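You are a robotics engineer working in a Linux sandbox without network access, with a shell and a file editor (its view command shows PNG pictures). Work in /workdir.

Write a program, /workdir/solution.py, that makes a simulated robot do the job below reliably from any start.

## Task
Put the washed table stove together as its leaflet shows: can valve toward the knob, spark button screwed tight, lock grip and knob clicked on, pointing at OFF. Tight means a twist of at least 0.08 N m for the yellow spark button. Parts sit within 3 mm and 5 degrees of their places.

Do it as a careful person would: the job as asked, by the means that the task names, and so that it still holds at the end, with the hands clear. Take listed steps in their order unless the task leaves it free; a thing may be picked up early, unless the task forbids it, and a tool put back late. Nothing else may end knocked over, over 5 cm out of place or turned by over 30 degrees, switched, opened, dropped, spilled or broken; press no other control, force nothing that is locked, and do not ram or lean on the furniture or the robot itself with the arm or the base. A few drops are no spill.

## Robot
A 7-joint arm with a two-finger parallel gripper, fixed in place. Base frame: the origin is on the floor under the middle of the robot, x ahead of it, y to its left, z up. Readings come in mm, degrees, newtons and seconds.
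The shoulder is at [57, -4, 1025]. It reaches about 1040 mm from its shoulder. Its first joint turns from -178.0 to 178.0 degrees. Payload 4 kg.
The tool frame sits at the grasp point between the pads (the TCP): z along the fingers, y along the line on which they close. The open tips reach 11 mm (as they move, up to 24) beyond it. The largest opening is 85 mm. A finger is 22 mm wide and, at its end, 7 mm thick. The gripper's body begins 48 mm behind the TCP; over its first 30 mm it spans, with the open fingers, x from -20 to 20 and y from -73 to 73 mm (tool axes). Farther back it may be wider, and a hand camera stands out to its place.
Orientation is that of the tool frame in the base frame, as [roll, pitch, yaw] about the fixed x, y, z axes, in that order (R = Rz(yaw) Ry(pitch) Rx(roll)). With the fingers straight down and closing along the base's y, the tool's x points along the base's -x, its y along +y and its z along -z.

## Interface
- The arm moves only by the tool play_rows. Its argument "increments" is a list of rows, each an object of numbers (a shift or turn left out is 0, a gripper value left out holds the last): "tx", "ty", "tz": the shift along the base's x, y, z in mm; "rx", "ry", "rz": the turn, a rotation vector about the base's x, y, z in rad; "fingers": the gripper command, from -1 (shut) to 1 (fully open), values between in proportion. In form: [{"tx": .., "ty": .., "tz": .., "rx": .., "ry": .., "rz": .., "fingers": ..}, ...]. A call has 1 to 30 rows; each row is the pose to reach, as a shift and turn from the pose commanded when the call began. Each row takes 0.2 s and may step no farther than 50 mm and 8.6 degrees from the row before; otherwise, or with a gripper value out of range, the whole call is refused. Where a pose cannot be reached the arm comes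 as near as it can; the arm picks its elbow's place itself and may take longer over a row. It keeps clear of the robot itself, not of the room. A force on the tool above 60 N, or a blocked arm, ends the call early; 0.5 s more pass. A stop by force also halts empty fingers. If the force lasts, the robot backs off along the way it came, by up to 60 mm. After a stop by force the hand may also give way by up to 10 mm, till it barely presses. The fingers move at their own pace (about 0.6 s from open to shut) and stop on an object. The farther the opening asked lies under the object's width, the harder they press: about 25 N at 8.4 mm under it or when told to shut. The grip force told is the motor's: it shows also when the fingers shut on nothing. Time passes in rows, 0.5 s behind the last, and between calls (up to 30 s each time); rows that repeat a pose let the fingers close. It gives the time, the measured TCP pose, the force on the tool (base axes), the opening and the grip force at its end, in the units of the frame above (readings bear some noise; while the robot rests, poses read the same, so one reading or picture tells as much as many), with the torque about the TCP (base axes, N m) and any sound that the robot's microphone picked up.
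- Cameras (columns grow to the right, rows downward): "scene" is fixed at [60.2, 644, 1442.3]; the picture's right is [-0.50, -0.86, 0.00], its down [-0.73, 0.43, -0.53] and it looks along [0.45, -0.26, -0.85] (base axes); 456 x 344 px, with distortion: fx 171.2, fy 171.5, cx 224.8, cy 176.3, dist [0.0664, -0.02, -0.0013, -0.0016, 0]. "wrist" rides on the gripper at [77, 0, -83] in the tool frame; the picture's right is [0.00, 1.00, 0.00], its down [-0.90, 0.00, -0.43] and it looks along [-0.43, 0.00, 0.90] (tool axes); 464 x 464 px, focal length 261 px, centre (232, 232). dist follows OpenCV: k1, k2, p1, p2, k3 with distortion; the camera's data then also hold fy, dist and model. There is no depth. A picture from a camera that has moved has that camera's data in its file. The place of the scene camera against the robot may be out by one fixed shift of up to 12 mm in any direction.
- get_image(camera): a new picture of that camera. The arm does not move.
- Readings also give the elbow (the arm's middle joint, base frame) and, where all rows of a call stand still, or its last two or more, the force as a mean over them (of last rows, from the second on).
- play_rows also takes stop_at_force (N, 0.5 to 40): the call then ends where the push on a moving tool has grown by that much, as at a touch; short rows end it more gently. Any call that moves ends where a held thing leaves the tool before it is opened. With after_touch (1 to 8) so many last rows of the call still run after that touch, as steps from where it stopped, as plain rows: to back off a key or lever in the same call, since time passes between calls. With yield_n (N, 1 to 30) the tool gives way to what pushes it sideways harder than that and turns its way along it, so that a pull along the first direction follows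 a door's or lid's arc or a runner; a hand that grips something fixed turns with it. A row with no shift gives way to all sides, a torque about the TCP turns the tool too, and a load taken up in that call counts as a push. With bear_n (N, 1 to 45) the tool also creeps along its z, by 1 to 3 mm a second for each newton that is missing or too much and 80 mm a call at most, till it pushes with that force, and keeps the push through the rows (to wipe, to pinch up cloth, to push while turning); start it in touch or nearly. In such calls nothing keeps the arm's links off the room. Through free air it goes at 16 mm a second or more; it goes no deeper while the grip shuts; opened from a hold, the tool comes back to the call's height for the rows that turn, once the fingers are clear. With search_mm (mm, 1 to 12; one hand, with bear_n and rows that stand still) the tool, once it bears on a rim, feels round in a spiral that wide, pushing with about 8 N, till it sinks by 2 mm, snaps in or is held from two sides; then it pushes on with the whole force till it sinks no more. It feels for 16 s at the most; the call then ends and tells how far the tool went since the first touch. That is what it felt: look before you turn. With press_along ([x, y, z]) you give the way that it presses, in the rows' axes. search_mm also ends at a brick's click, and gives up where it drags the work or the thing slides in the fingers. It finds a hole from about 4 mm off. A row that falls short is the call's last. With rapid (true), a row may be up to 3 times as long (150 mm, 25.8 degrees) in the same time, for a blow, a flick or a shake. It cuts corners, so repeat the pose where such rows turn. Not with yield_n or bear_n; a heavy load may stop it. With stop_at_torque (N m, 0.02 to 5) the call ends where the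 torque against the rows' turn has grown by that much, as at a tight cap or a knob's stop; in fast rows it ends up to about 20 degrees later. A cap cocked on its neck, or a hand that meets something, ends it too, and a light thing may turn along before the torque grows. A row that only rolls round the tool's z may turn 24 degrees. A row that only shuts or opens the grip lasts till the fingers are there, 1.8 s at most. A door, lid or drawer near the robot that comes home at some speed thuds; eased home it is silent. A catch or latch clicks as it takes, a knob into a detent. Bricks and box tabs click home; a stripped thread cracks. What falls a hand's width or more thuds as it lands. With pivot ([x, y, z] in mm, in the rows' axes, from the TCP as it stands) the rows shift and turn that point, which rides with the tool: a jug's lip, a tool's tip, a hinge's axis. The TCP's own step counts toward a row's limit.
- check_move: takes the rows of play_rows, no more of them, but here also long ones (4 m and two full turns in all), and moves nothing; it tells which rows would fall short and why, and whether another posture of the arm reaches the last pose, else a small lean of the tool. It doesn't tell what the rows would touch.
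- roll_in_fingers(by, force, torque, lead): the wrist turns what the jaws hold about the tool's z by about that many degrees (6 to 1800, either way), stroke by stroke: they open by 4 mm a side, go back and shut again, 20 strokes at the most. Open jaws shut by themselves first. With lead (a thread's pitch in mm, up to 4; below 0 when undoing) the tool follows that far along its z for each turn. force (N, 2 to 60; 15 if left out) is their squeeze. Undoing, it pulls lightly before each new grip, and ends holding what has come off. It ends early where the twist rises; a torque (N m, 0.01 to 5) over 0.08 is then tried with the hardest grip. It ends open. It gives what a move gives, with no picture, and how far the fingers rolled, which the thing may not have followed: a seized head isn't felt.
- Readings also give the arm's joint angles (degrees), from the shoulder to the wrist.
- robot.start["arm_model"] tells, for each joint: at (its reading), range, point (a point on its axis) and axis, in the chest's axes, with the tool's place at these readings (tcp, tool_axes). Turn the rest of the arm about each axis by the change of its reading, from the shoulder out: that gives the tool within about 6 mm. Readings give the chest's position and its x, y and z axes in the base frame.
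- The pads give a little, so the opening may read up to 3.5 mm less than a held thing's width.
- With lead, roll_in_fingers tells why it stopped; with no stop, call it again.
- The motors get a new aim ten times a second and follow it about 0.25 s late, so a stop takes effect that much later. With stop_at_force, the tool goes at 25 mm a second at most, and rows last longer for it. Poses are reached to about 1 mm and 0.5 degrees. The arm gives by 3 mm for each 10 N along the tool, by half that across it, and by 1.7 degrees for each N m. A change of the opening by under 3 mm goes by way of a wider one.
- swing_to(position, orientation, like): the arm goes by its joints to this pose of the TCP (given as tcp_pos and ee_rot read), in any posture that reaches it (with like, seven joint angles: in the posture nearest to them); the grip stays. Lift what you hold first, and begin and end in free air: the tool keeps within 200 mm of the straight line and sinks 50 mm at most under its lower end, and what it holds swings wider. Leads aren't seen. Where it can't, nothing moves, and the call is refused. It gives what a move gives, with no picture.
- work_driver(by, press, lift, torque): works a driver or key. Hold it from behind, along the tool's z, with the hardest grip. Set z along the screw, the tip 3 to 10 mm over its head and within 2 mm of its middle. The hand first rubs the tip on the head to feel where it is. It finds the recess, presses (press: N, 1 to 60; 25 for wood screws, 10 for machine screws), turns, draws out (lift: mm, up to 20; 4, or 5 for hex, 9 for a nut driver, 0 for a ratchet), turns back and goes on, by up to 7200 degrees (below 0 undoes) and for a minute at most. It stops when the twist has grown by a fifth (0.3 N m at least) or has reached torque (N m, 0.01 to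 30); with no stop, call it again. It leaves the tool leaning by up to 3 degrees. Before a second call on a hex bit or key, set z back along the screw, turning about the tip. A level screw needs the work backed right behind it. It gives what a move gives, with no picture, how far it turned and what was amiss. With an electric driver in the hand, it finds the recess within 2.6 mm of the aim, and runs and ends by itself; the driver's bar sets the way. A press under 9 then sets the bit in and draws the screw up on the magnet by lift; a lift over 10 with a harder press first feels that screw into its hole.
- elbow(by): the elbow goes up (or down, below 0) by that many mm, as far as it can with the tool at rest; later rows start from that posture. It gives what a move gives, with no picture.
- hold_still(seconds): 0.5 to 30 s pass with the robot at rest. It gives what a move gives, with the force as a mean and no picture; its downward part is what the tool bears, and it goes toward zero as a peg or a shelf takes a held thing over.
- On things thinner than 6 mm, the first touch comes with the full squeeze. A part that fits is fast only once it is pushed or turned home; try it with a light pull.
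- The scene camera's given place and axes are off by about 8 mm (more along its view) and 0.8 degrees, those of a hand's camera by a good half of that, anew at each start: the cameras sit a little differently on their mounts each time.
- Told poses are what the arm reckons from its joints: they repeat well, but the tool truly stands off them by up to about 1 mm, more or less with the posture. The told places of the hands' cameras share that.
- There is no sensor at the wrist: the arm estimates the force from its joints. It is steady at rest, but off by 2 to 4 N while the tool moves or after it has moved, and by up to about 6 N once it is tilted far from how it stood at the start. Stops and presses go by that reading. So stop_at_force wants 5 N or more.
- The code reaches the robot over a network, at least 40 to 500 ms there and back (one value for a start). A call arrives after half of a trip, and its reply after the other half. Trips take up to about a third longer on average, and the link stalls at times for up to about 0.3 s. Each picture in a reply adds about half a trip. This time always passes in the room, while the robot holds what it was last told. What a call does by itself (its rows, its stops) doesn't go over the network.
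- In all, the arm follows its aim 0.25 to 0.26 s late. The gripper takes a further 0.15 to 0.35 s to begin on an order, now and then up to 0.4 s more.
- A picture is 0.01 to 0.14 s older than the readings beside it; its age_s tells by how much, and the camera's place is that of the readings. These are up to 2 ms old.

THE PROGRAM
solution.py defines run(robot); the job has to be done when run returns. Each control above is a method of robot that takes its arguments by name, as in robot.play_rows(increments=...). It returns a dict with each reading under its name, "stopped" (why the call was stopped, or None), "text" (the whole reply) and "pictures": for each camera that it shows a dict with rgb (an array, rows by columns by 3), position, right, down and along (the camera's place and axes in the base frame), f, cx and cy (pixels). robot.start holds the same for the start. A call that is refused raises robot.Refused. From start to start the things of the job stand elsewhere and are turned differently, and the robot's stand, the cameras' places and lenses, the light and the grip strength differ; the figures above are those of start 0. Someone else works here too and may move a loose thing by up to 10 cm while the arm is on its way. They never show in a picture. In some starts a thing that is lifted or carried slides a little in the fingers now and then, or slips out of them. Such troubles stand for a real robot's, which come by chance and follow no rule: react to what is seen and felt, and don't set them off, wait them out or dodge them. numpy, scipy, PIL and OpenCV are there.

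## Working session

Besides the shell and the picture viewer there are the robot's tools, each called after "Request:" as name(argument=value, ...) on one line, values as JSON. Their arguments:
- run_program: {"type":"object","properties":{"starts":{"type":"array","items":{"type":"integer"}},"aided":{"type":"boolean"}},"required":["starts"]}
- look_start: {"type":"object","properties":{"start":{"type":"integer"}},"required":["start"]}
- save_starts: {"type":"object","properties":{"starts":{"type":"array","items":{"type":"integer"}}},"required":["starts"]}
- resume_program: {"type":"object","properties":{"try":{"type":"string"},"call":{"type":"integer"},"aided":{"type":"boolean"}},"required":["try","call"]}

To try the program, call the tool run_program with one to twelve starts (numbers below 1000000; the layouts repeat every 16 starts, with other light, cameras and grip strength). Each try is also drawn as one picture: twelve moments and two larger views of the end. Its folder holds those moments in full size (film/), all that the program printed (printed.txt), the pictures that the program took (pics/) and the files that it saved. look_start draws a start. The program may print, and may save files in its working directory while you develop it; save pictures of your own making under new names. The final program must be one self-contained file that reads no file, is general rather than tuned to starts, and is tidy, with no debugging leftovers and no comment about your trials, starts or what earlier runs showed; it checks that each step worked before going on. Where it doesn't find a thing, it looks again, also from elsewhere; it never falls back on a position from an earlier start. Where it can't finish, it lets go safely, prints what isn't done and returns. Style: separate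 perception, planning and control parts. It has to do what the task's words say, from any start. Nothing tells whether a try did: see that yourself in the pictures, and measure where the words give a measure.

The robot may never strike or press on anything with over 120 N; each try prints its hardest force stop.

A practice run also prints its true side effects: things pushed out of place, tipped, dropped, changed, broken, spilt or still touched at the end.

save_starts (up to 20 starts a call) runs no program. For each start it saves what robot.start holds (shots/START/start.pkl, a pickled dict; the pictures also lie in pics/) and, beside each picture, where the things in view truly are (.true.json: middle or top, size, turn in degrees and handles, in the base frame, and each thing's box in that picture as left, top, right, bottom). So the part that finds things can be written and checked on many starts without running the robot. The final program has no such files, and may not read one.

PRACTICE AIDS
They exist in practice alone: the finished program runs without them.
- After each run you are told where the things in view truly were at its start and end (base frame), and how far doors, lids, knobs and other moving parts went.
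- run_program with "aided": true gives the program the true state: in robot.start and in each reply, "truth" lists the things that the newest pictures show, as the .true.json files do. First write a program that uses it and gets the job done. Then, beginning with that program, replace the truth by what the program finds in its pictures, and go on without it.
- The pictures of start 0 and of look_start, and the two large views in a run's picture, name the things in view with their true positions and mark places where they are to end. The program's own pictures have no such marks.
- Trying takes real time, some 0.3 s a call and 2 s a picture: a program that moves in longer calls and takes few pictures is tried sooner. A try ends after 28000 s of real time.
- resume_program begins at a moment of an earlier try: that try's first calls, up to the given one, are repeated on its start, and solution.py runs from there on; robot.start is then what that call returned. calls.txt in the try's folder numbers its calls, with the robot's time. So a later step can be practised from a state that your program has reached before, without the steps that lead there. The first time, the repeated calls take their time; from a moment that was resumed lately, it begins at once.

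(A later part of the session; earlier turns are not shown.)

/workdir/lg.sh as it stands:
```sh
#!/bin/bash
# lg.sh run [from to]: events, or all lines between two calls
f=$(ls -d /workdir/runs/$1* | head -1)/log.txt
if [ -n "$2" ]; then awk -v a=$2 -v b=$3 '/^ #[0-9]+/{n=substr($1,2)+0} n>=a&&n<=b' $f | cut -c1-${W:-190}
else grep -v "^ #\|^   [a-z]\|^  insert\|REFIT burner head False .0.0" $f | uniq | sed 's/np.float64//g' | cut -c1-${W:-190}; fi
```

```bash
cd /workdir; cat src/h_job.py; cat src/g_hand.py
```

```text
STOVE_VIEWS = [(300, 30, 0, 25), (230, 0, 100, 0), (230, 0, -100, 0), (300, -30, 0, 25)]
SURVEY = [(220, -20), (470, -20), (470, -210), (340, -260), (220, -210), (85, -260), (-50, -210), (-185, -260),
          (-320, -210), (-320, -20)]
HOPS = [(0, 0), (-1.2, 0), (1.2, 0), (0, 1.1), (0, -1.1), (-2.4, 0), (2.4, 0), (-1.2, -1.1), (1.2, 1.1), (-1.2, 1.1),
        (1.2, -1.1), (0, 2.2), (0, -2.2)]
STEPS = [PAN, HEAD, CAP, RING, SUPPORT, CRADLE, CAN, COVER, BATTERY, BUTTON, LOCK, KNOB]
FASTENED = (BUTTON, LOCK, KNOB)
HELD_BY = {PAN: HEAD, HEAD: CAP, CRADLE: CAN, CAN: COVER, BATTERY: BUTTON, BUTTON: BUTTON}


class Job:
    def __init__(self, robot):
        self.hand, self.arm = Hand(robot), Arm(robot.start)
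        self.world = self.planner = self.plan = None

    # ---- moving about

    def glide(self, goal):
        poses = crossing(self.arm, self.hand.pose, self.hand.joints[6], goal, 38)
        self.hand.play(through([self.arm.within_reach(pose) for pose in poses]))

    def straighten(self, drift=20):
        """Swings the elbow back upright, in steps so small that the tool stays where it is."""
        pose, joints = self.hand.pose, self.hand.joints
        if abs(wrap(joints[2])) > drift:
            for share in np.linspace(0, 1, int(abs(wrap(joints[2])) / 28) + 2)[1:]:
                if not self.hand.swing(pose, joints + share * wrap(self.arm.joints(pose) - joints)):
                    return

    def travel(self, goal, opening=None):
        """Goes to the lowest clear pose above the goal."""
        hand, widest = self.hand, max(self.hand.opening, opening or 0)
        goal = self.planner.above(goal, widest)
        for drift in (25, 0, 0):
            self.straighten(drift)
            hand.follow(self.planner.route(hand.pose, hand.joints[6], goal, widest), opening)
            if gap(hand.pose, goal) < 8 and angle_between(hand.pose, goal) < 3:
                return self.straighten()
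        raise Trouble("the arm fell short")

    def rise(self):
        """Draws the hand clear of what is round it, gently at first."""
        hand, world = self.hand, self.world
        way = UP if world.load else self.planner.way_out(hand.pose, hand.opening, world.all_but())[0]
        first = shift(*(way * (15 if way is UP else 35))) @ hand.pose
        if hand.play(between(hand.pose, first, 4), stop_at_force=25) and world.load:
            raise Trouble("it is stuck")
        hand.follow(through([hand.pose, self.planner.above(first, hand.opening)], 25))

    # ---- looking

    def look(self):
        return self.world.adopt(self.hand.view())

    def look_at_load(self):
        world, view = self.world, self.look()
        world.load.follow(view, world.hiders(self.hand.pose[:3, 3]))
        return world.adopt(view)

    def look_round(self, point, distance=280):
        views = []
        for side, lean in ((-25, 10), (0, 45), (25, 10)):
            self.travel(self.planner.aloft(self.arm.viewpoint(point, distance, side, lean=lean), 85), 85)
            views.append(self.look())
        return views

    def glimpses(self):
        """Views of the stove with its rough pose: first from where the scene camera shows red, then from all round."""
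        places = [reddest_place(self.hand.view("scene"))]
        places += [carry(turn(z=bearing), (550, 0, TABLE_GUESS)) for bearing in (0, 50, 100, -50, -100)]
        for near in places:
            for distance in (370, 400, 340):
                if near is not None:
                    pose = self.arm.viewpoint(near, distance)
                    if not self.hand.swing(pose, self.arm.joints(pose)):
                        self.glide(pose)
                    view = self.hand.view()
                    near = reddest_place(view)
                    if near is not None and (case := find_case(view, near)) is not None:
                        yield view, case

    def find_stove(self):
        """Looks at the stove and over the table round it, and calibrates the hand's camera; returns the views."""
        def view_at(case, point, *how):
            self.glide(self.arm.viewpoint(carry(case, point), *how))
            return self.hand.view()

        for first, case in self.glimpses():
            views = [first] + [view_at(case, (0, -20, 60), *how) for how in STOVE_VIEWS]
            if calibration := calibrate(views, case):
                rough = World(*calibration)
                views += [view_at(rough.case.pose, (x, y, 0), 370) for x, y in SURVEY]
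                showing = [view for view in views if rough.shown(rough.case, rough.adopt(view)) > 150]
                if calibration := calibrate(showing, rough.case.pose):
                    self.world = World(*calibration)
                    self.planner = Planner(self.arm, self.world)
                    return [self.world.adopt(view) for view in views]
        raise Failure("the stove is not to be found")

    def survey(self):
        """Finds the stove, the parts and the obstacles."""
        views = self.find_stove()
        world = self.world
        self.hand.camera, self.hand.bias = reconcile(views)
        world.take_stock(views)
        world.map_obstacles(views)
        world.things += [Thing(kind, world.case.pose, lost=True) for kind in STEPS
                         for _ in range(LOOSE[kind] - sum(thing.kind is kind for thing in world.things))]
        for thing in world.things:
            if thing.lost:
                with contextlib.suppress(Trouble, Failure):
                    self.seek(thing)
                world.map_obstacles(views)

    def look_past_load(self):
        """Views from where the load hides least of the stove."""
        world, start, view, views = self.world, self.hand.pose, self.look(), []
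        steps = [np.array([x, y, 110.0]) for x, y in itertools.product(range(-210, 211, 70), repeat=2)]
        steps = [step for step in steps if self.arm.strain(shift(*step) @ start) < 1
                 and world.over_table(start[:3, 3] + step, max(30, 0.8 * world.load.thing.kind.radius))]
        steps.sort(key=lambda step: -world.shown(world.case, view, step))
        while steps and len(views) < 3:
            self.travel(self.planner.aloft(shift(*steps[0]) @ start, self.hand.opening))
            views.append(self.look_at_load())
            steps = [step for step in steps if np.linalg.norm(step - steps[0]) > 90]
        return views or [view]

    def find_stove_again(self):
        world = self.world
        for distance in (330, 400):
            views = self.look_past_load() if world.load else self.look_round(world.case.middle, distance)
            if world.follow_case(views) or world.recover_case(views):
                return
        raise Trouble("the stove is not in sight")

    def recover(self, views, point):
        """Searches the views for each lost thing, the largest first, and looks closer at what shows only faintly."""
        world = self.world
        for thing in sorted((thing for thing in world.things if thing.lost), key=lambda thing: -thing.kind.radius):
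            seats = seats_for(thing.kind, world, 1) if thing.kind in self.due()[:1] else []
            places = [seated(seat) for seat in seats]
            if FAINT < world.recover(thing, views, point, places) < CLEAR:
                first = thing.middle
                like = world.recover(thing, views + self.look_round(first, 220), first, places)
                thing.lost |= like < 0.55 and np.linalg.norm(thing.middle - first) > 12
            if not thing.lost and (thing.fast or thing.kind not in FASTENED):
                thing.seat = next((seat for seat in seats if thing.kind.fits(thing.pose, seated(seat))), None)

    def review(self, point, distance=280):
        """Looks afresh at what is round a point, and searches there for what is no longer where it was."""
        world, point = self.world, np.r_[point[:2], self.world.table + 40]
        views = self.look_round(point, distance)
        if world.in_sight(world.case, views) and not world.follow_case(views):
            self.find_stove_again()
        self.recover(views, point)
        fitted = [thing.kind for thing in world.things if thing.seat]
        moved = [thing for thing in world.near(point, 130, world.case)
                 if not (thing.seat and HELD_BY.get(thing.kind) in fitted) and world.in_sight(thing, views)
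                 and not (world.sits(thing, seated(thing.seat), views) if thing.seat
                          else world.refit(thing, views) >= SHOWN)]
        seats = [thing.seat for thing in moved]
        for thing in moved:
            thing.lost, thing.seat = True, None
        if moved:
            self.recover(views, point)
        for thing, seat in zip(moved, seats):
            if thing.lost and seat and not world.seen_through(thing, seated(seat), views):
                thing.lost, thing.seat = False, seat

    def seek(self, thing):
        """Searches the table for a lost thing, from where it was last seen outward."""
        places = [carry(self.world.case.pose, (x, y, 0)) for x, y in SURVEY + [(-75, 0), (75, 0)]]
        places.sort(key=lambda place: np.linalg.norm(place - thing.middle))
        for distance, place in itertools.product((280, 220), places):
            self.review(place, distance)
            if not thing.lost:
                return
        raise Failure(f"the {thing.kind.name} is not to be found")

    # ---- handling

    def pick(self, plan):
        hand, world, thing, grip = self.hand, self.world, plan.thing, plan.grip
        way = self.planner.way_out(thing.pose @ grip.tool, grip.wide, world.all_but())[0]

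        def hovering(height):
            tool, top = thing.pose @ grip.tool, carry(thing.pose, thing.kind.corners)[:, 2].max()
            lowest = carry(tool, (0, 0, tip_reach(grip.wide)))[2] - 11 * np.hypot(*tool[:2, 2])
            return shift(*(way * (top + height - lowest) / way[2])) @ tool

        self.travel(hovering(12), grip.wide)
        for height in (12, 6):
            view = self.look()
            least = DENIED if world.on_stove(thing) else SHOWN
            if world.in_sight(thing, [view]) and world.refit(thing, [view]) < least and not thing.doubted:
                thing.doubted = True
                raise Trouble("it is not where it was")
            hand.move(hovering(height))
        tool, thing.doubted = thing.pose @ grip.tool, False
        if hand.feel(tool, 4, way) and gap(hand.pose, tool) > 2.5 or not hand.grip(grip.width):
            world.phantoms += [thing.middle] * (hand.opening < 1)
            hand.open(grip.wide)
            raise Trouble("the fingers did not get hold of it")
        view = self.look()
        resting = world.rested(thing.kind, thing.pose) is not None
        world.refit(thing, [view], 5, (0.3, 0.3, 0.02, 0.1, 0.1, 0.5) if resting else (1, 1, 0.7, 2, 2, 2))
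        world.load, thing.seat, thing.fast = Load(thing, carry(inverse(grip.tool), grip.touch), view), None, False
        self.rise()

    def shove(self, thing):
        """Pushes a thing that no grip reaches with the shut fingers, if there is a way to."""
        hand, stroke = self.hand, self.planner.shove(thing)
        if stroke:
            start, end = stroke
            self.travel(start, 0)
            thing.lost = True
            if not hand.feel(start, 4):
                hand.play(between(start, end, 5), stop_at_force=12.0)
                hand.move(blend(hand.pose, start, 0.1))
            self.rise()

    def tool_at(self, seat, height, aside=(0, 0)):
        """The pose that holds the load so far above its seat, and so far along and across the pads."""
        tool = seated(seat, height) @ inverse(self.world.load.held)
        across = unit(tool[:3, 1] * [1, 1, 0])
        return shift(*(aside[0] * np.cross([0, 0, 1], across) + aside[1] * across)) @ tool

    def sight_seat(self, seat, views, anchor, least):
        """Follows the stove and the bearer of the seat; returns False if the newest view shows the stove too poorly."""
        world = self.world
        world.place(world.case, anchor)
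        shown = [world.shown(world.case, view) for view in views]
        if shown[-1] > 30 and world.refit(world.case, views[-1:], 4, (0.3, 0.3, 0, 0, 0, 0.1), 0.0) < least:
            return False
        if sum(shown) > 150:
            world.refit(world.case, views, 5, (0.3, 0.3, 0, 0, 0, 0.1))
        else:
            world.refit(world.case, views, 0, (0.1, 0.1, 0, 0, 0, 0.03))
        if seat.host is not world.case:
            world.refit(seat.host, views, 3, (0.3, 0.3, 0, 0, 0, 0.2), 0.4)
        return True

    def approach(self, seat, least):
        """Brings the load right over its seat; looks for the stove if it shows less well there than this."""
        self.travel(self.tool_at(seat, seat.entry + 15))
        views, anchor = [], self.world.case.pose
        for height in (seat.entry + 12, seat.entry + 4):
            views.append(self.look_at_load())
            if seat.host and not self.sight_seat(seat, views, anchor, least):
                self.rise()
                self.find_stove_again()
                return self.approach(seat, 0.0)
            self.hand.move(self.tool_at(seat, height))

    def insert(self, plan, hops):
        """Sinks the load into its seat, a little aside each time that it meets a rim; returns whether it is in."""
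        hand, load, seat, kind = self.hand, self.world.load, plan.seat, plan.thing.kind
        clicks = seat.host and kind in (LOCK, KNOB)
        for k, aside in enumerate(hops):
            if k:
                raised = shift(z=self.tool_at(seat, seat.entry + 8)[2, 3] - hand.pose[2, 3]) @ hand.pose
                over = self.tool_at(seat, seat.entry + 4, aside)
                hand.play(between(hand.pose, raised, 10) + between(raised, over, 2))
            hand.sounds.clear()
            hand.feel(self.tool_at(seat, plan.drop or (-6 if clicks else -2), aside), 1.5)
            self.look_at_load()
            left = carry(hand.pose @ load.held, kind.corners) - carry(seated(seat, plan.drop), kind.corners)
            if ("snap" in hand.sounds) if clicks else left[:, 2].max() < seat.caught:
                return True
        return False

    def put(self, plan):
        hand, world, seat = self.hand, self.world, plan.seat
        self.approach(seat, DENIED)
        if not self.insert(plan, HOPS[:5]):
            if gap(world.load.held, world.load.gripped) > 2.5:
                raise Trouble("it has slid in the fingers")
            self.rise()
            self.approach(seat, FAINT)
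            if not self.insert(plan, HOPS):
                raise Trouble("it does not go in")
        hand.open(plan.grip.loose)
        plan.thing.pose, world.load = seated(seat), None
        if plan.thing.kind is BUTTON and seat.host:
            self.screw(plan)
        plan.thing.fast = seat.host is not None
        self.rise()
        hand.open(85)
        if plan.thing.kind is CAN and seat.host:
            self.centre(plan)

    def centre(self, plan):
        """Pinches the can again if it has dropped askew into its cradle, and draws it to the middle."""
        hand, world, can = self.hand, self.world, plan.thing
        for _ in range(3):
            views = [self.look()]
            world.refit(world.case, views, 5, (0.5, 0.5, 0, 0, 0, 0.2), 0.5)
            place, tool = seated(plan.seat), seated(plan.seat, plan.drop) @ plan.grip.tool
            if world.refit(can, views, 6, (2, 2, 0.3, 0.3, 0.3, 0.5)) < SHOWN or CAN.astray(can.pose, place)[0] < 1.2:
                return
            start = shift(*(place[:3, 2] * ((can.middle - carry(place, CAN.middle)) @ place[:3, 2]))) @ tool
            self.travel(start, plan.grip.loose)
            if not hand.feel(start, 4) and hand.grip(plan.grip.width):
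                hand.move(tool)
                hand.move(tool)
            hand.open(plan.grip.loose)
            can.pose = place
            self.rise()
            hand.open(85)

    def screw(self, plan):
        """Screws the button tight; undoes it again if it jams early or never gets tight."""
        hand, rolled = self.hand, 0
        for tips in (81, 79.5, 78.5, 78.5, 78.5):
            hand.open(plan.grip.loose + 4)
            hand.move(flat(*plan.thing.pose[:2, 3], self.world.table + tips + tip_reach(plan.grip.width),
                           yaw_of(hand.pose) + 180) @ DOWN)
            stopped = hand.call("roll_in_fingers", by=800, force=25, torque=0.15, lead=1.5)
            rolled += hand.reading["fingers rolled"]
            if stopped and hand.reading["fingers rolled"] < 60 and rolled > 500:
                return
        hand.call("roll_in_fingers", by=-1800, force=25, lead=-1.5)
        hand.open(plan.grip.loose)
        raise Trouble("it does not screw in")

    def check(self, plan):
        """Notes the part as fitted if a picture shows it in its seat; the button has shown that by getting tight."""
        world, thing, seat, views = self.world, plan.thing, plan.seat, [self.look()]
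        world.refit(world.case, views, 5, (0.5, 0.5, 0, 0, 0, 0.2), 0.5)
        if "pop" in self.hand.sounds and thing.kind in (LOCK, KNOB):
            thing.fast = False
        elif world.sits(thing, seated(seat), views) or thing.kind is BUTTON:
            thing.seat = seat

    def let_go(self):
        """Sets a held part down in a free place, and draws the hand clear."""
        hand, world, plan = self.hand, self.world, self.plan
        if world.load and hand.held_width:
            back = plan._replace(seat=Seat(None, plan.thing.pose, 0, np.inf), drop=0)
            for choice in (self.planner.aside(plan.thing, plan.grip._replace(tool=inverse(world.load.held))), back):
                if choice and hand.held_width:
                    with contextlib.suppress(Trouble):
                        self.rise()
                        self.put(choice)
        if world.load and hand.held_width:
            level = (plan.thing.middle - carry(hand.pose @ world.load.held, plan.thing.kind.middle))[:2]
            hand.play(between(hand.pose, shift(*level) @ hand.pose, 5), stop_at_force=8.0)
            hand.feel(shift(z=world.table - hand.pose[2, 3]) @ hand.pose, 5)
        if world.load:
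            plan.thing.pose, plan.thing.lost, world.load = hand.pose @ world.load.held, True, None
        hand.open(max(plan.grip.loose, hand.opening))
        self.rise()

    # ---- the job

    def due(self):
        """The kinds of which a part is still to be fitted, in the leaflet's order."""
        if not self.world or not self.world.things:
            return STEPS
        return [kind for kind in STEPS if any(thing.kind is kind and not thing.seat for thing in self.world.things)]

    def attempt(self, kind):
        """Tries to bring a part of this kind to its seat or nearer to it; an unfinished plan is cleared up first."""
        things = [thing for thing in self.world.things if thing.kind is kind and not thing.seat]
        if self.plan:
            thing = self.plan.thing
            self.planner.failed.append(thing.pose @ self.plan.grip.tool)
            self.let_go()
            thing.lost, self.plan = True, None
            self.review(thing.middle)
        elif any(thing.lost for thing in things):
            self.seek(next(thing for thing in things if thing.lost))
        elif plan := self.planner.next_move(kind):
            self.plan = plan
            self.pick(plan)
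            self.put(plan)
            self.plan = None
            if plan.seat.host:
                self.check(plan)
            if not plan.thing.seat:
                plan.thing.lost = True
                self.review(plan.thing.middle)
        else:
            self.shove(things[0])
            things[0].lost = True
            self.review(things[0].middle)

    def assemble(self):
        attempts = Counter()
        while self.due():
            kind = self.due()[0]
            attempts[kind] += 1
            if attempts[kind] > 16 + 4 * LOOSE[kind]:
                raise Failure(f"the {kind.name} could not be fitted")
            try:
                self.attempt(kind)
                if not self.due():
                    self.review(self.world.case.middle)
            except Trouble as trouble:
                print(f"{kind.name}: {trouble}")


def run(robot):
    job = Job(robot)
    try:
        job.survey()
        job.assemble()
    except (Trouble, Failure) as reason:
        print(f"Giving up: {reason}.")
        with contextlib.suppress(Trouble):
            if job.plan:
                job.let_go()
    print("Not fitted: " + ", ".join(kind.name for kind in job.due()) if job.due() else "The stove is put together.")


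# ======================================================================================
# Control
# ======================================================================================

class Trouble(Exception):
    """A step did not go as planned."""


class Refusal(Trouble):
    """The robot would not make a move."""


class Failure(Exception):
    """The job cannot be finished."""


class Hand:
    """Moves the tool through poses and keeps the newest readings."""

    def __init__(self, robot):
        self.robot, self.reading, self.sounds = robot, robot.start, []
        self.held_width, self.camera, self.bias = None, None, np.eye(4)

    @property
    def pose(self):
        return self.bias @ tool_pose(self.reading)

    @property
    def opening(self):
        return self.reading["width"]

    @property
    def joints(self):
        return np.array(self.reading["joint angles"], float)

    def call(self, control, **arguments):
        """Uses a control of the robot; returns why the robot stopped, or None."""
        try:
            self.reading = getattr(self.robot, control)(**arguments)
        except self.robot.Refused as refusal:
            raise Refusal(f"the robot refused: {refusal}") from refusal
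        self.sounds += str(self.reading.get("heard", "")).replace(",", " ").split()
        if self.held_width and ("left the tool" in str(self.reading["stopped"]) or self.opening < self.held_width / 2):
            self.held_width = None
            raise Trouble("it slipped out of the fingers")
        return self.reading["stopped"]

    def play(self, poses, opening=None, **options):
        """Plays the poses as rows; returns why the robot stopped, or None."""
        origin = self.pose
        for first in range(0, len(poses), 30):
            rows = []
            for pose in poses[first:first + 30]:
                change = np.r_[pose[:3, 3] - origin[:3, 3], np.radians(rotation_vector(pose @ inverse(origin)))]
                rows.append(dict(zip(("tx", "ty", "tz", "rx", "ry", "rz"), change.tolist())))
                if opening is not None:
                    rows[-1]["fingers"] = float(np.clip(opening / 42.5 - 1, -1, 1))
            stopped = self.call("play_rows", increments=rows, **options)
            origin = poses[first + len(rows) - 1]
            if "left the tool" in str(stopped):
                nearest = min(range(first, first + len(rows)), key=lambda k: gap(poses[k], self.pose))
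                return self.play(between(self.pose, poses[nearest]) + poses[nearest + 1:], opening, **options)
            if stopped or (first + 30 < len(poses) and gap(self.pose, origin) > 8):
                return stopped or "a row fell short"
        return None

    def follow(self, poses, opening=None):
        """Plays poses through free air."""
        stopped = self.play(poses, opening)
        if stopped:
            raise Trouble(stopped)

    def move(self, goal, step=25.0):
        self.follow(between(self.pose, goal, step) + [goal])

    def feel(self, goal, step, way=UP):
        """Sinks slowly to the goal from this way, or to a touch; returns why the robot stopped, or None."""
        start = shift(*(way * (self.pose[2, 3] - goal[2, 3]) / way[2])) @ goal
        return self.play(between(start, goal, step), stop_at_force=8.0)

    def open(self, opening):
        self.held_width = None
        self.play([self.pose] * 3, opening)

    def grip(self, width):
        """Shuts the fingers; returns whether they hold something of about this width."""
        self.play([self.pose] * 3, 0)
        self.held_width = self.opening if max(width - 5, 1.0) < self.opening < width + 5 else None
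        return self.held_width is not None

    def swing(self, goal, joints):
        """Goes to a pose in about this posture; returns whether the robot found a way."""
        angles = Rotation.from_matrix(goal[:3, :3]).as_euler("xyz", degrees=True)
        try:
            self.call("swing_to", position=goal[:3, 3].tolist(), orientation=angles.tolist(), like=joints.tolist())
        except Refusal:
            return False
        return True

    def view(self, camera="wrist"):
        view = View(self.robot.get_image(camera=camera)["pictures"][camera], self.pose, self.opening)
        if camera == "wrist" and self.camera is not None:
            view.tool = view.told @ inverse(self.camera)
        return view
```

```bash
cd /workdir; W=220 ./lg.sh 026_start97 450 500; ls runs/026_start97; cat tmp/o3.py; cat tmp/o2.py
```

```text
 #450 play_3 t=937 z=892.9 F=[-2.4 -0.6 -1.8] w=18.7/35.6 q3=-18 q7=106  
 #451 play_19 t=940 z=837.3 F=[-0.7 -0.1  1.3] w=0.0/29.2 q3=6 q7=50 stopped in row 13: the held thing left the tool; the commanded pose is {'heard': 'thud'}
gas knob: it slipped out of the fingers
  LET_GO #451
 #452 play_3 t=942 z=836.8 F=[-0.8 -0.1  1.8] w=24.1/0.0 q3=6 q7=50  
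 #453 play_4 t=944 z=852.1 F=[-1.5  0.2  0.6] w=24.1/0.0 q3=6 q7=50  
 #454 play_3 t=945 z=892.0 F=[-1.4 -0.5 -0.2] w=24.1/0.1 q3=6 q7=48  
  REVIEW #454
 #455 play_13 t=949 z=937.5 F=[ 0.9 -1.4  2.3] w=85.3/0.0 q3=32 q7=-20  
 #456 swing t=950 z=937.1 F=[ 1.  -1.2  1.8] w=85.3/0.1 q3=15 q7=-29  
 #457 swing t=952 z=937.3 F=[ 2.  -1.3  1.4] w=85.3/0.0 q3=-0 q7=-36  
 #458 pic
 #459 play_7 t=955 z=954.1 F=[-0.8  0.3  0.8] w=85.3/0.0 q3=-11 q7=-6  
 #460 pic
 #461 play_7 t=957 z=936.8 F=[-3.5  0.9  0.7] w=85.3/0.1 q3=-22 q7=26  
 #462 swing t=959 z=936.7 F=[-4.   0.7  1.3] w=85.3/0.1 q3=-2 q7=36  
 #463 pic
   follow stove case True [0.74, 1.0] [0.74, 1.0] [-0.2, -0.1, 0.0, 0.0, 0.0, 0.0] err [-0.7, 1.5, 2.2] tilt 0.0/0
   RECOVER gas knob 0.81 2s seats 1 [(0.81, 0), (0.81, 0), (0.75, 0), (0.75, 0), (0.74, 0), (0.57, 174)] at [214.4, -233.0, 9.2] err [-0.1, 0.9, -0.4] tilt 0.0/0
   refit gas knob 0.76 [0.76, 1.0] [-0.0, -0.0, 0.0, 0.0, 0.0, -1.7] err [-0.1, 0.9, -0.4] tilt 0.0/0
PLAN #463 gas knob 3s cost 0.5 grip 0.2 w34/52 lean 20>20 tilt 0>0 drop 0  [214.4, -233.0, 9.2]
 #464 play_13 t=968 z=880.0 F=[0.2 0.3 0.4] w=52.4/0.1 q3=-0 q7=24  
 #465 pic
   refit gas knob 0.71 [0.71, 1.0] [-0.6, 0.1, 0.0, 0.0, 0.0, -0.5] err [0.2, 0.4, -0.4] tilt 0.0/0
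 #466 play_5 t=971 z=792.4 F=[ 0.4 -0.4  0.3] w=52.4/0.1 q3=-0 q7=21  
 #467 pic
   refit gas knob 0.78 [0.78, 1.0] [-0.1, -0.1, 0.0, 0.0, 0.0, 1.0] err [0.4, 0.5, -0.4] tilt 0.0/0
 #468 play_2 t=972 z=787.5 F=[ 0.3 -1.2  0.6] w=52.4/0.1 q3=0 q7=21  
 #469 play_6 t=974 z=766.8 F=[-0.8 -0.9  1.3] w=52.4/0.1 q3=0 q7=20  
 #470 play_3 t=976 z=767.1 F=[-0.4 -1.   0.8] w=34.0/36.3 q3=0 q7=20  
 #471 pic
   refit gas knob 0.74 [0.74, 1.0] [-0.0, 0.3, 0.0, 0.0, 0.0, 0.1] err [0.2, 0.3, -1.4] tilt 0.0/0
 #472 play_4 t=978 z=782.2 F=[-1.6 -0.1 -1.2] w=34.0/35.7 q3=-0 q7=21  
 #473 play_2 t=980 z=797.9 F=[ 1.  -1.2 -0.6] w=34.0/35.9 q3=-0 q7=21  
 #474 play_25 t=985 z=881.0 F=[ 0.6 -0.7  1.6] w=33.7/35.8 q3=-20 q7=85  
 #475 pic
   held n=118 0.43/0.54 [0.0, 0.0, 0.0] 0.0deg over seat [-0.7, -0.1, 55.6] err [2.4, 1.3, -1.4] tilt 0.2/4
   refit stove case 0.78 [0.78, 1.0] [-0.1, -0.0, 0.0, 0.0, 0.0, 0.0] err [-0.7, 1.5, 2.2] tilt 0.0/0
   refit stove case 0.78 [0.78, 1.0] [-0.1, -0.0, 0.0, 0.0, 0.0, 0.0] err [-0.8, 1.5, 2.2] tilt 0.0/0
 #476 play_3 t=988 z=849.8 F=[-1.3 -0.8  1.3] w=33.7/35.5 q3=-18 q7=82  
 #477 pic
   held n=118 0.39/0.51 [0.0, 0.0, 0.0] 0.0deg over seat [-0.4, -0.2, 24.3] err [1.8, 1.2, -1.6] tilt 0.0/4
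   refit stove case 0.73 [0.73, 1.0] [-0.2, 0.1, 0.0, 0.0, 0.0, 0.0] err [-0.7, 1.5, 2.2] tilt 0.0/0
   refit stove case 0.77 [0.77, 1.0] [-0.2, 0.0, 0.0, 0.0, 0.0, 0.0] err [-0.8, 1.6, 2.2] tilt 0.0/0
 #478 play_2 t=991 z=841.2 F=[-0.4 -1.3  1.2] w=33.7/36.0 q3=-18 q7=81  
 #479 play_15 t=993 z=837.7 F=[-0.8 -2.3  2.6] w=33.7/35.5 q3=-18 q7=81 stopped in row 7: the force on the tool changed by as much as was aske 
 #480 pic
   held n=118 0.39/0.49 [0.0, 0.0, 0.0] 0.0deg over seat [0.4, 0.6, 12.0] err [2.6, 2.1, -2.0] tilt 0.1/4
 #481 play_4 t=996 z=841.2 F=[-1.3 -0.7  3.2] w=33.7/36.2 q3=-18 q7=82  
 #482 play_15 t=1000 z=824.5 F=[ 1.7 -4.   2. ] w=33.7/36.0 q3=-16 q7=79 stopped in row 15: the force on the tool changed by as much as was ask {'heard': 'snap'}
 #483 pic
   held n=118 0.55/0.56 [-0.1, -0.0, -0.1] 0.0deg over seat [2.4, 0.1, -1.2] err [1.6, 1.6, -2.1] tilt 0.8/0
  INSERT gas knob True 5 calls
 #484 play_3 t=1003 z=824.5 F=[-1.1  0.1  1.5] w=38.8/0.0 q3=-17 q7=80  
 #485 play_4 t=1004 z=839.3 F=[-1.4  0.2  0.3] w=38.8/0.0 q3=-18 q7=81  
 #486 play_4 t=1006 z=891.5 F=[-1.  -0.3  1.1] w=38.8/0.0 q3=-21 q7=86  
 #487 play_3 t=1008 z=891.5 F=[-0.8  0.   1.3] w=85.3/0.0 q3=-21 q7=86  
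 #488 pic
   refit stove case 0.73 [0.73, 1.0] [0.0, 0.2, 0.0, 0.0, 0.0, 0.0] err [-0.7, 1.7, 2.2] tilt 0.0/0
   sits gas knob True [0.52, 1.0] [0.4, 0.0] [0.52, 1.0] [0.5, 0.4] err [-0.7, 1.6, -0.9] tilt 0.0/0
  REVIEW #488
 #489 play_19 t=1013 z=937.4 F=[-0.2 -1.6  2.5] w=85.3/0.1 q3=5 q7=-21  
 #490 pic
 #491 play_7 t=1016 z=952.0 F=[-2.5 -0.6  1. ] w=85.3/0.0 q3=-9 q7=-6  
 #492 pic
 #493 play_7 t=1019 z=936.7 F=[-2.5  0.5  0.8] w=85.3/0.0 q3=-22 q7=14  
 #494 swing t=1021 z=937.0 F=[-1.8  2.2  0.1] w=85.3/0.0 q3=-2 q7=22  
 #495 pic
   follow stove case True [0.69, 1.0] [0.69, 1.0] [0.3, -0.0, 0.0, 0.0, 0.0, 0.0] err [-0.5, 1.5, 2.2] tilt 0.0/0
   sits wind ring True [0.72, 1.0] [0.9, 0.2] [0.75, 1.0] [1.0, 1.1] err [0.0, 0.8, -1.1] tilt 0.1/0
   sits burner cap True [0.78, 1.0] [1.3, 0.1] [0.77, 1.0] [1.8, 1.2] err [-2.5, 1.5, -0.7] tilt 0.1/0
   sits gas knob True [0.55, 1.0] [0.5, 0.1] [0.54, 1.0] [0.7, 0.6] err [-0.4, 1.4, -0.9] tilt 0.0/0
   sits pot support True [0.52, 1.0] [0.6, 0.4] [0.61, 1.0] [1.8, 1.2] err [0.0, 1.2, -1.1] tilt 0.1/0
   sits lock grip True [0.71, 1.0] [0.5, 0.0] [0.69, 1.0] [0.9, 1.4] err [-0.4, 1.7, -0.9] tilt 0.0/0
   sits pot support True [0.65, 1.0] [0.9, 0.2] [0.66, 1.0] [1.3, 1.3] err [0.1, 1.2, -1.1] tilt 0.1/0
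   sits pot support True [0.64, 1.0] [0.7, 0.3] [0.74, 1.0] [0.9, 1.7] err [-0.5, 0.7, -1.0] tilt 0.1/0
   sits can cover True [0.7, 1.0] [0.7, 0.2] [0.69, 1.0] [0.9, 0.2] err [-0.8, 0.4, -0.2] tilt 0.0/0
   sits pot support True [0.68, 1.0] [0.6, 0.3] [0.72, 1.0] [1.2, 0.9] err [-0.5, 1.8, -1.2] tilt 0.1/0
end: cpu 27 wall 1037 rss 290
calls.txt
film
film.png
log.txt
pics
printed.txt
shots.pkl
solution.py
from dev2 import *
ims=[]
for spec in sys.argv[1:]:
    n,c,kind=spec.split(':'); R=Run(n); c=min(R.calls,key=lambda k:abs(k-int(c))); W=R.world(c,after=True)
    t=next(t for t in W.things if kind in t.kind.name and not t.seat); v=R.view(c,W); px=v.project(t.middle)
    ims.append(draw(v,[(t.kind,t.pose)],400,(int(px[0]),int(px[1]),80),f'{n[-3:]} {c}'))
sheet(ims,3)
from dev2 import *
R=Run(sys.argv[1]); ims=[]
for c in map(int,sys.argv[2].split(',')):
    W=R.world(c,after=True); v=R.view(c,W)
    items=[(t.kind,t.pose) for t in W.all_but()]+([(W.load.thing.kind,v.tool@W.load.held)] if W.load else [])
    ims.append(draw(v,items,560,tuple(map(int,sys.argv[3].split(','))),str(c)))
sheet(ims,2)
```

```bash
cd /workdir; cat src/b_shape.py
```

```text
# ======================================================================================
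# Models of the hand, the stove and its parts. Each part stands on z = 0 of its own frame.
# ======================================================================================

class Shape:
    """A rigid thing: convex solids, the edges that a picture shows, and round walls with an outline."""

    def __init__(self, spacing=3.0):
        self.spacing = spacing
        self.points, self.tangents = np.zeros((0, 3)), np.zeros((0, 3))
        self.corners, self.faces, self.barrels = [], [], []

    def solid(self, corners):
        self.corners.append(np.asarray(corners, float))
        self.faces.append(np.unique(ConvexHull(corners).equations.round(5), axis=0))
        return self

    def planes(self):
        """The planes of the finished shape by face and by solid; a solid with few faces repeats them."""
        most = max(map(len, self.faces))
        return np.stack([np.resize(faces, (most, 4)) for faces in self.faces], axis=1).astype(np.float32)

    def heights(self, vectors, weight):
        """How far points (weight 1) lie over each plane, or how much ways (weight 0) rise over it."""
        columns = np.c_[vectors, np.full(len(vectors), weight)].T.astype(np.float32)
        return (self.planes.reshape(-1, 4) @ columns).reshape(*self.planes.shape[:2], len(vectors))

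    def line(self, a, b):
        a, b = np.asarray(a, float), np.asarray(b, float)
        count = self.count(np.linalg.norm(b - a))
        along = (np.arange(count) + 1.0) / (count + 1)
        self.points = np.r_[self.points, a + along[:, None] * (b - a)]
        self.tangents = np.r_[self.tangents, np.tile(unit(b - a), (count, 1))]
        return self

    def count(self, length):
        return max(1, int(length / self.spacing))

    def loop(self, corners):
        for a, b in zip(corners, np.roll(corners, -1, axis=0)):
            self.line(a, b)
        return self

    def hoop(self, radius, z, at=(0, 0)):
        round_ = circle(1.0, 0.0, max(12, self.count(2 * np.pi * radius)))
        self.points = np.r_[self.points, round_ * radius + [*at, z]]
        self.tangents = np.r_[self.tangents, np.cross([0, 0, 1], round_)]
        return self

    def prism(self, lower, upper):
        self.solid(np.r_[lower, upper]).loop(lower).loop(upper)
        for a, b in zip(lower, upper):
            self.line(a, b)
        return self

    def box(self, x0, x1, y0, y1, z0, z1, edges=True):
        lower, upper = rectangle(x0, x1, y0, y1, z0), rectangle(x0, x1, y0, y1, z1)
        return self.prism(lower, upper) if edges else self.solid(np.r_[lower, upper])

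    def extrusion(self, outline, y0, y1):
        """The solid between two planes across y, with a convex outline given as (x, z)."""
        return self.solid([[x, y, z] for x, z in outline for y in (y0, y1)])

    def profile(self, outline, y0, y1):
        """The edges of such a solid."""
        for y in (y0, y1):
            self.loop(np.array([[x, y, z] for x, z in outline], float))
        for x, z in outline:
            self.line((x, y0, z), (x, y1, z))
        return self

    def walls(self, outer, inner, height):
        """The solid between two loops of corners, from their level upward."""
        for k in range(len(outer)):
            foot = np.array([outer[k - 1], outer[k], inner[k], inner[k - 1]])
            self.solid(np.r_[foot, foot + [0, 0, height]])
        return self

    def rim(self, outer, inner, height):
        self.walls(outer, inner, height)
        return self.loop(outer + [0, 0, height]).loop(inner + [0, 0, height])

    def cylinder(self, radius, z0, z1, bore=0.0, at=(0, 0), top_radius=None):
        top_radius, middle = top_radius or radius, np.array([*at, 0.0])
        if bore:
            self.walls(circle(radius, z0, 12) + middle, circle(bore * 1.035, z0, 12) + middle, z1 - z0)
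            self.hoop(bore, z1, at)
        else:
            self.solid(np.r_[circle(radius, z0, 16), circle(top_radius, z1, 16)] + middle)
        self.barrels.append((middle, radius, z0, top_radius, z1, self.count(1.5 * (z1 - z0))))
        return self.hoop(radius, z0, at).hoop(top_radius, z1, at)

    def edges_from(self, eye):
        """Points and directions of the edges and outlines, as seen from a place in the shape's frame."""
        points, tangents = [self.points], [self.tangents]
        for middle, r0, z0, r1, z1, count in self.barrels:
            away = (eye - middle)[:2]
            distance = np.linalg.norm(away)
            radius = r0 + (r1 - r0) * (eye[2] - z0) / (z1 - z0)
            if distance <= abs(radius) * 1.2:
                continue
            for side in (-1, 1):
                angle = np.arctan2(away[1], away[0]) + side * np.arccos(radius / distance)
                out = np.array([np.cos(angle), np.sin(angle), 0.0])
                a, b = middle + r0 * out + [0, 0, z0], middle + r1 * out + [0, 0, z1]
                points.append(a + ((np.arange(count) + 1.0) / (count + 1))[:, None] * (b - a))
                tangents.append(np.tile(unit(b - a), (count, 1)))
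        return np.concatenate(points), np.concatenate(tangents)

    def hides(self, eye, points, grown=-0.4):
        """Whether the shape, grown by so much, lies on the way from the eye to each point."""
        if not self.corners:
            return np.zeros(len(points), bool)
        slope = self.heights(points - eye, 0)
        slope[slope == 0] = 1e-9
        crossing = (grown - self.heights([eye], 1)) / slope
        enter, leave = np.where(slope < 0, crossing, 0).max(axis=0), np.where(slope > 0, crossing, 1).min(axis=0)
        return (enter < leave).any(axis=0)

    def filling(self, count):
        """Points spread through the solids, the same ones at each call."""
        corners = np.concatenate(self.corners)
        points = np.random.default_rng(0).uniform(corners.min(axis=0), corners.max(axis=0), (20 * count, 3))
        return points[self.distance(points) < -0.3][:count]

    def skin(self, spacing):
        """Points on the faces of the solids."""
        points = []
        for corners in self.corners:
            for a, b, c in corners[ConvexHull(corners).simplices]:
                count = int(max(np.linalg.norm(b - a), np.linalg.norm(c - a), np.linalg.norm(c - b)) / spacing) + 1
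                u, v = np.nonzero(np.tri(count + 1)[::-1])
                points.append(a + np.outer(u, b - a) / count + np.outer(v, c - a) / count)
        points = np.concatenate(self.corners + points)
        first = np.unique(np.rint(points / (0.7 * spacing)), axis=0, return_index=True)[1]
        return points[np.union1d(first, np.arange(sum(map(len, self.corners))))]

    def distance(self, points):
        """About how far each point lies outside the shape; below zero inside."""
        return self.heights(points, 1).max(axis=0).min(axis=0)


def lying(shape, lean):
    """The pose in which a shape rests on the table when it is turned over by this rotation."""
    corners = carry(lean, np.concatenate(shape.corners))
    middle = (corners.min(axis=0) + corners.max(axis=0)) / 2
    return shift(-middle[0], -middle[1], -corners[:, 2].min()) @ lean


def tip_reach(opening):
    """How far the finger tips reach beyond the TCP."""
    return np.sqrt(57.5 ** 2 - (opening / 2 - 5.5) ** 2) - 33.0


def hand_shape(opening):
    """The fingers with their links and the gripper's body, in the tool frame."""
    half, tip = opening / 2, tip_reach(opening)
    knee, behind = np.interp(half, (0, 21, 42.5), (61, 67, 68)), np.interp(half, (0, 42.5), (-63, -87))
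    slabs = [(11, [(half, tip), (half + 7, tip), (half + 8, tip - 38), (half, tip - 38)]),
             (12, [(half + 7, tip - 13), (half + 14, tip - 22), (half + 31, tip - 48), (half + 31, tip - 58),
                   (half + 2, tip - 46)]),
             (19, [(half + 14, tip - 40), (half + 3, tip - 38), (half + 1, tip - 46), (8, -80), (half + 31, tip - 60)]),
             (12, [(half + 31, tip - 48), (knee, behind + 4), (knee, behind - 5), (30, -92), (half + 20, tip - 55)])]
    hand = Shape().box(-37, 37, -42, 42, -140, -70, edges=False)
    for side, (width, outline) in itertools.product((-1, 1), slabs):
        hand.solid([[x, side * y, z] for x in (-width, width) for y, z in outline])
    return hand


@functools.lru_cache(maxsize=None)
def hand_bulk(opening):
    """The hand with its camera and the wrist, and points on its surface."""
    hand = hand_shape(opening).box(-37, 37, -42, 42, -70, -62, edges=False)
    points = hand.skin(9.0)
    rest = Shape().box(30, 102, -28, 28, -125, -68, edges=False).cylinder(46, -290, -140)
    for corners in rest.corners:
        hand.solid(corners)
    return hand, np.r_[points, rest.skin(20.0)]


BURNER_AT, BAY_AT = (-52.6, 12.7), (92.5, 31.6)
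TUBE_AT, KNOB_AT, LOCK_AT = (62.0, -74.1), (120.1, -72.0), (2.0, -93.1)
DECK, LEDGE, BAY_FLOOR, PAN_FLOOR = 58.0, 54.0, 9.5, 3.5


def case_shape():
    case = Shape(spacing=5.0)
    case.box(-145, 42.8, -105, 105, 6, DECK, edges=False).box(42, 145, -105, -39.2, 6, DECK, edges=False)
    case.walls(rectangle(40.1, 145, -42, 105, 6), rectangle(45.7, 139.3, -36.2, 99.5, 6), LEDGE - 6)
    case.box(45, 145, -37, 105, 6, BAY_FLOOR, edges=False).loop(rectangle(45.7, 139.3, -36.2, 99.5, BAY_FLOOR))
    case.line((-145, -105, DECK), (145, -105, DECK)).loop(rectangle(-145, 145, -105, 105, 6))
    case.line((-145, -105, DECK), (-145, -80, DECK)).line((145, -105, DECK), (145, -42, DECK))
    for x, y, _ in rectangle(-145, 145, -105, 105, 0):
        case.line((x, y, 6), (x, y, DECK))
    case.rim(rectangle(-145, 40.1, -79.6, 105, DECK), rectangle(-140.4, 35.1, -75.2, 100.3, DECK), 6)
    case.rim(rectangle(40.1, 145, -42, 105, LEDGE), rectangle(42.8, 142.1, -39.2, 102.3, LEDGE), 10)
    case.spacing = 2.5
    case.cylinder(20, DECK, 73.8, 10.4, BURNER_AT).cylinder(10.5, DECK, 67.8, 7.9, TUBE_AT)
    return case.cylinder(2.9, DECK, 70, at=KNOB_AT).cylinder(2.9, DECK, 70, at=LOCK_AT)


def pan_shape():
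    pan = Shape(spacing=4.0)
    outer = rectangle(-85.8, 85.8, -85.8, 85.8, 0)
    pan.rim(outer, rectangle(-83.4, 83.4, -83.4, 83.4, 0), 17.8).loop(outer)
    for k in range(4):
        quarter, slot = turn(z=90 * k), turn(z=45 + 90 * k)
        pan.solid(carry(quarter, np.r_[rectangle(-85, 22, 22, 85, 0), rectangle(-85, 22, 22, 85, PAN_FLOOR)]))
        pan.rim(carry(slot, rectangle(58.2, 99.4, -9.4, 9.4, PAN_FLOOR)),
                carry(slot, rectangle(60.5, 97.1, -7.1, 7.1, PAN_FLOOR)), 11.5)
    return pan.cylinder(39.5, PAN_FLOOR, 9.1, 37.4).hoop(22.1, PAN_FLOOR)


def support_shape():
    support = Shape(spacing=2.0)
    support.extrusion([(-5, 0), (29, 0), (29, 40), (23, 48), (-5, 48)], -6, 6)
    support.extrusion([(-29, 38), (-5, 34), (-5, 48), (-29, 48)], -6, 6)
    return support.profile([(-4.7, 0), (28.8, 0), (28.8, 40), (23.2, 47.7), (-28.7, 47.7), (-28.7, 38.1), (-4.7, 34)],
                           -5.7, 5.7)


def cradle_shape():
    cradle = Shape().box(-45, 45, -66, 66, 0, 2, edges=False).loop(rectangle(-45.3, 45.3, -66.3, 66.3, 2))
    for side, (y0, y1) in itertools.product((-1, 1), ((-38, -26), (26, 38))):
        wedge = [(side * 15.6, 2), (side * 39.9, 2), (side * 39.9, 27.3), (side * 15.6, 6)]
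        cradle.extrusion(wedge, y0, y1).profile(wedge, y0, y1)
    return cradle


def can_shape():
    can = Shape().cylinder(32.7, 0, 98.4).hoop(32.7, 4.4).hoop(32.7, 31.0)
    can.cylinder(16.5, 117.6, 123.6).cylinder(2.8, 123.6, 129.5)
    return can.solid(np.r_[circle(32.5, 98, 16), circle(31.5, 107, 16), circle(25, 115, 16), circle(16, 118, 16)])


def cover_shape():
    outer = rectangle(-48.5, 48.5, -70, 70, 0)
    cover = Shape().walls(outer, rectangle(-46, 46, -67.5, 67.5, 0), 29).loop(outer).loop(outer + [0, 0, 29])
    for corner in outer:
        cover.line(corner, corner + [0, 0, 29])
    return cover.box(-48.5, 48.5, -70, 70, 26.5, 29, edges=False).box(-6, 6, -25, 25, 29, 45)


def chamfered_shape(radius, shoulder, top_radius, height):
    return Shape(spacing=1.5).cylinder(radius, 0, shoulder).cylinder(radius, shoulder, height, top_radius=top_radius)


class Kind:
    """A kind of thing: its shape, its colour, and the ways in which it can rest on the table.

    period is the turn about its z after which it looks the same, 0 for a round thing.
    coloured is the range of heights that bears the colour, and cover the share of it that shows the colour.
    leans are the turns that lay it over into its other rests.
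    """

    def __init__(self, name, shape, tint, period=0, coloured=(0, 999), cover=0.7, merit=0.2, leans=()):
        self.name, self.shape, self.tint, self.period, self.cover = name, shape, tint, period, cover
        self.merit, self.filling = merit, (filling := shape.filling(150))
        self.marks = filling[(filling[:, 2] > coloured[0]) & (filling[:, 2] < coloured[1])][:24]
        self.corners = np.concatenate(shape.corners)
        self.middle = (self.corners.min(axis=0) + self.corners.max(axis=0)) / 2
        self.radius = np.linalg.norm(self.corners - self.middle, axis=1).max()
        self.skin, self.round = shape.skin(25.0), bool(shape.barrels) and period in (0, 360)
        self.rests = [np.eye(4)] + [lying(shape, turn(*lean)) for lean in leans]
        self.usual_rests = self.rests[:1]

    def astray(self, pose, wanted):
        """By how many mm and degrees the thing at a pose is off another."""
        error = inverse(wanted) @ pose
        angle = np.hypot(tilt_of(error), wrap(yaw_of(error), self.period) if self.period else 0)
        return np.linalg.norm(carry(error, self.middle) - self.middle), angle

    def fits(self, pose, wanted):
        off, angle = self.astray(pose, wanted)
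        return off < 2.7 and angle < 4.0

    def attitudes(self, step, least, most):
        """Orientations, so many degrees apart, that lean away from the nearest rest by an angle between the two."""
        count = int(41253 / step ** 2)
        for k in range(count):
            tilt, heading = np.degrees(np.arccos(1 - (2 * k + 1) / count)), 137.508 * k
            for spin in [heading] if self.round else np.arange(0, self.period - step / 2, step):
                attitude = turn(z=heading) @ turn(y=tilt) @ turn(z=spin - heading)
                nearest = max(attitude[2, :3] @ rest[2, :3] for rest in self.rests)
                if least <= np.degrees(np.arccos(min(nearest, 1))) < most:
                    yield attitude


SIDE, BACK = (0, 90, 0), (0, 180, 0)
CASE = Kind("stove case", case_shape(), "red", 360, coloured=(40, 58), cover=0.3, merit=0.08)
STAND = Kind("drying stand", Shape().box(-30, 30, -30, 30, 0, 5).cylinder(16, 5, 20, 11), "grey", 90)
PAN = Kind("drip pan", pan_shape(), "grey", 90)
HEAD = Kind("burner head", Shape(spacing=2).cylinder(9.7, 0, 18).cylinder(22, 18, 22, top_radius=26)
            .cylinder(26.6, 22, 33.7, 20.7), "grey", leans=[(0, 50, 0), SIDE, BACK])
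HEAD.usual_rests = HEAD.rests[:2] + [shift(z=5)]
CAP = Kind("burner cap", Shape(spacing=2).cylinder(19.5, 0, 6).cylinder(25.7, 6, 13.5)
           .solid(np.r_[circle(25, 13.5, 16), circle(8, 16, 16)]), "yellow", leans=[SIDE, BACK])
RING = Kind("wind ring", Shape().cylinder(43.9, 0, 26, 41.4), "black", cover=0.5, leans=[SIDE])
SUPPORT = Kind("pot support", support_shape(), "black", 360, cover=0.55, leans=[(90, 0, 0), (-90, 0, 0), SIDE, BACK])
CRADLE = Kind("can cradle", cradle_shape(), "grey", 180, merit=0.13)
CAN = Kind("gas can", can_shape(), "orange", coloured=(30, 62), cover=0.2, merit=0.15, leans=[SIDE])
COVER = Kind("can cover", cover_shape(), "black", 180, merit=0.15)
BATTERY = Kind("battery", Shape(spacing=1.5).cylinder(7, 0, 49.5).hoop(7, 36), "green", coloured=(0, 26), cover=0.3,
               merit=0.09, leans=[SIDE, BACK])
BUTTON = Kind("spark button", chamfered_shape(13.8, 22.5, 11.7, 27), "yellow", leans=[SIDE, BACK])
LOCK = Kind("lock grip", chamfered_shape(9.8, 19.5, 6.7, 24.6), "blue", merit=0.14, leans=[SIDE, BACK])
KNOB = Kind("gas knob", chamfered_shape(17, 13, 16, 18.5).loop(rectangle(1, 15, -1.7, 1.7, 18.8)), "black", 360,
            cover=0.45, leans=[SIDE, BACK])
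LOOSE = {PAN: 1, HEAD: 1, CAP: 1, RING: 1, SUPPORT: 4, CRADLE: 1, CAN: 1, COVER: 1, BATTERY: 1, BUTTON: 1, LOCK: 1,
         KNOB: 1, STAND: 1}
```

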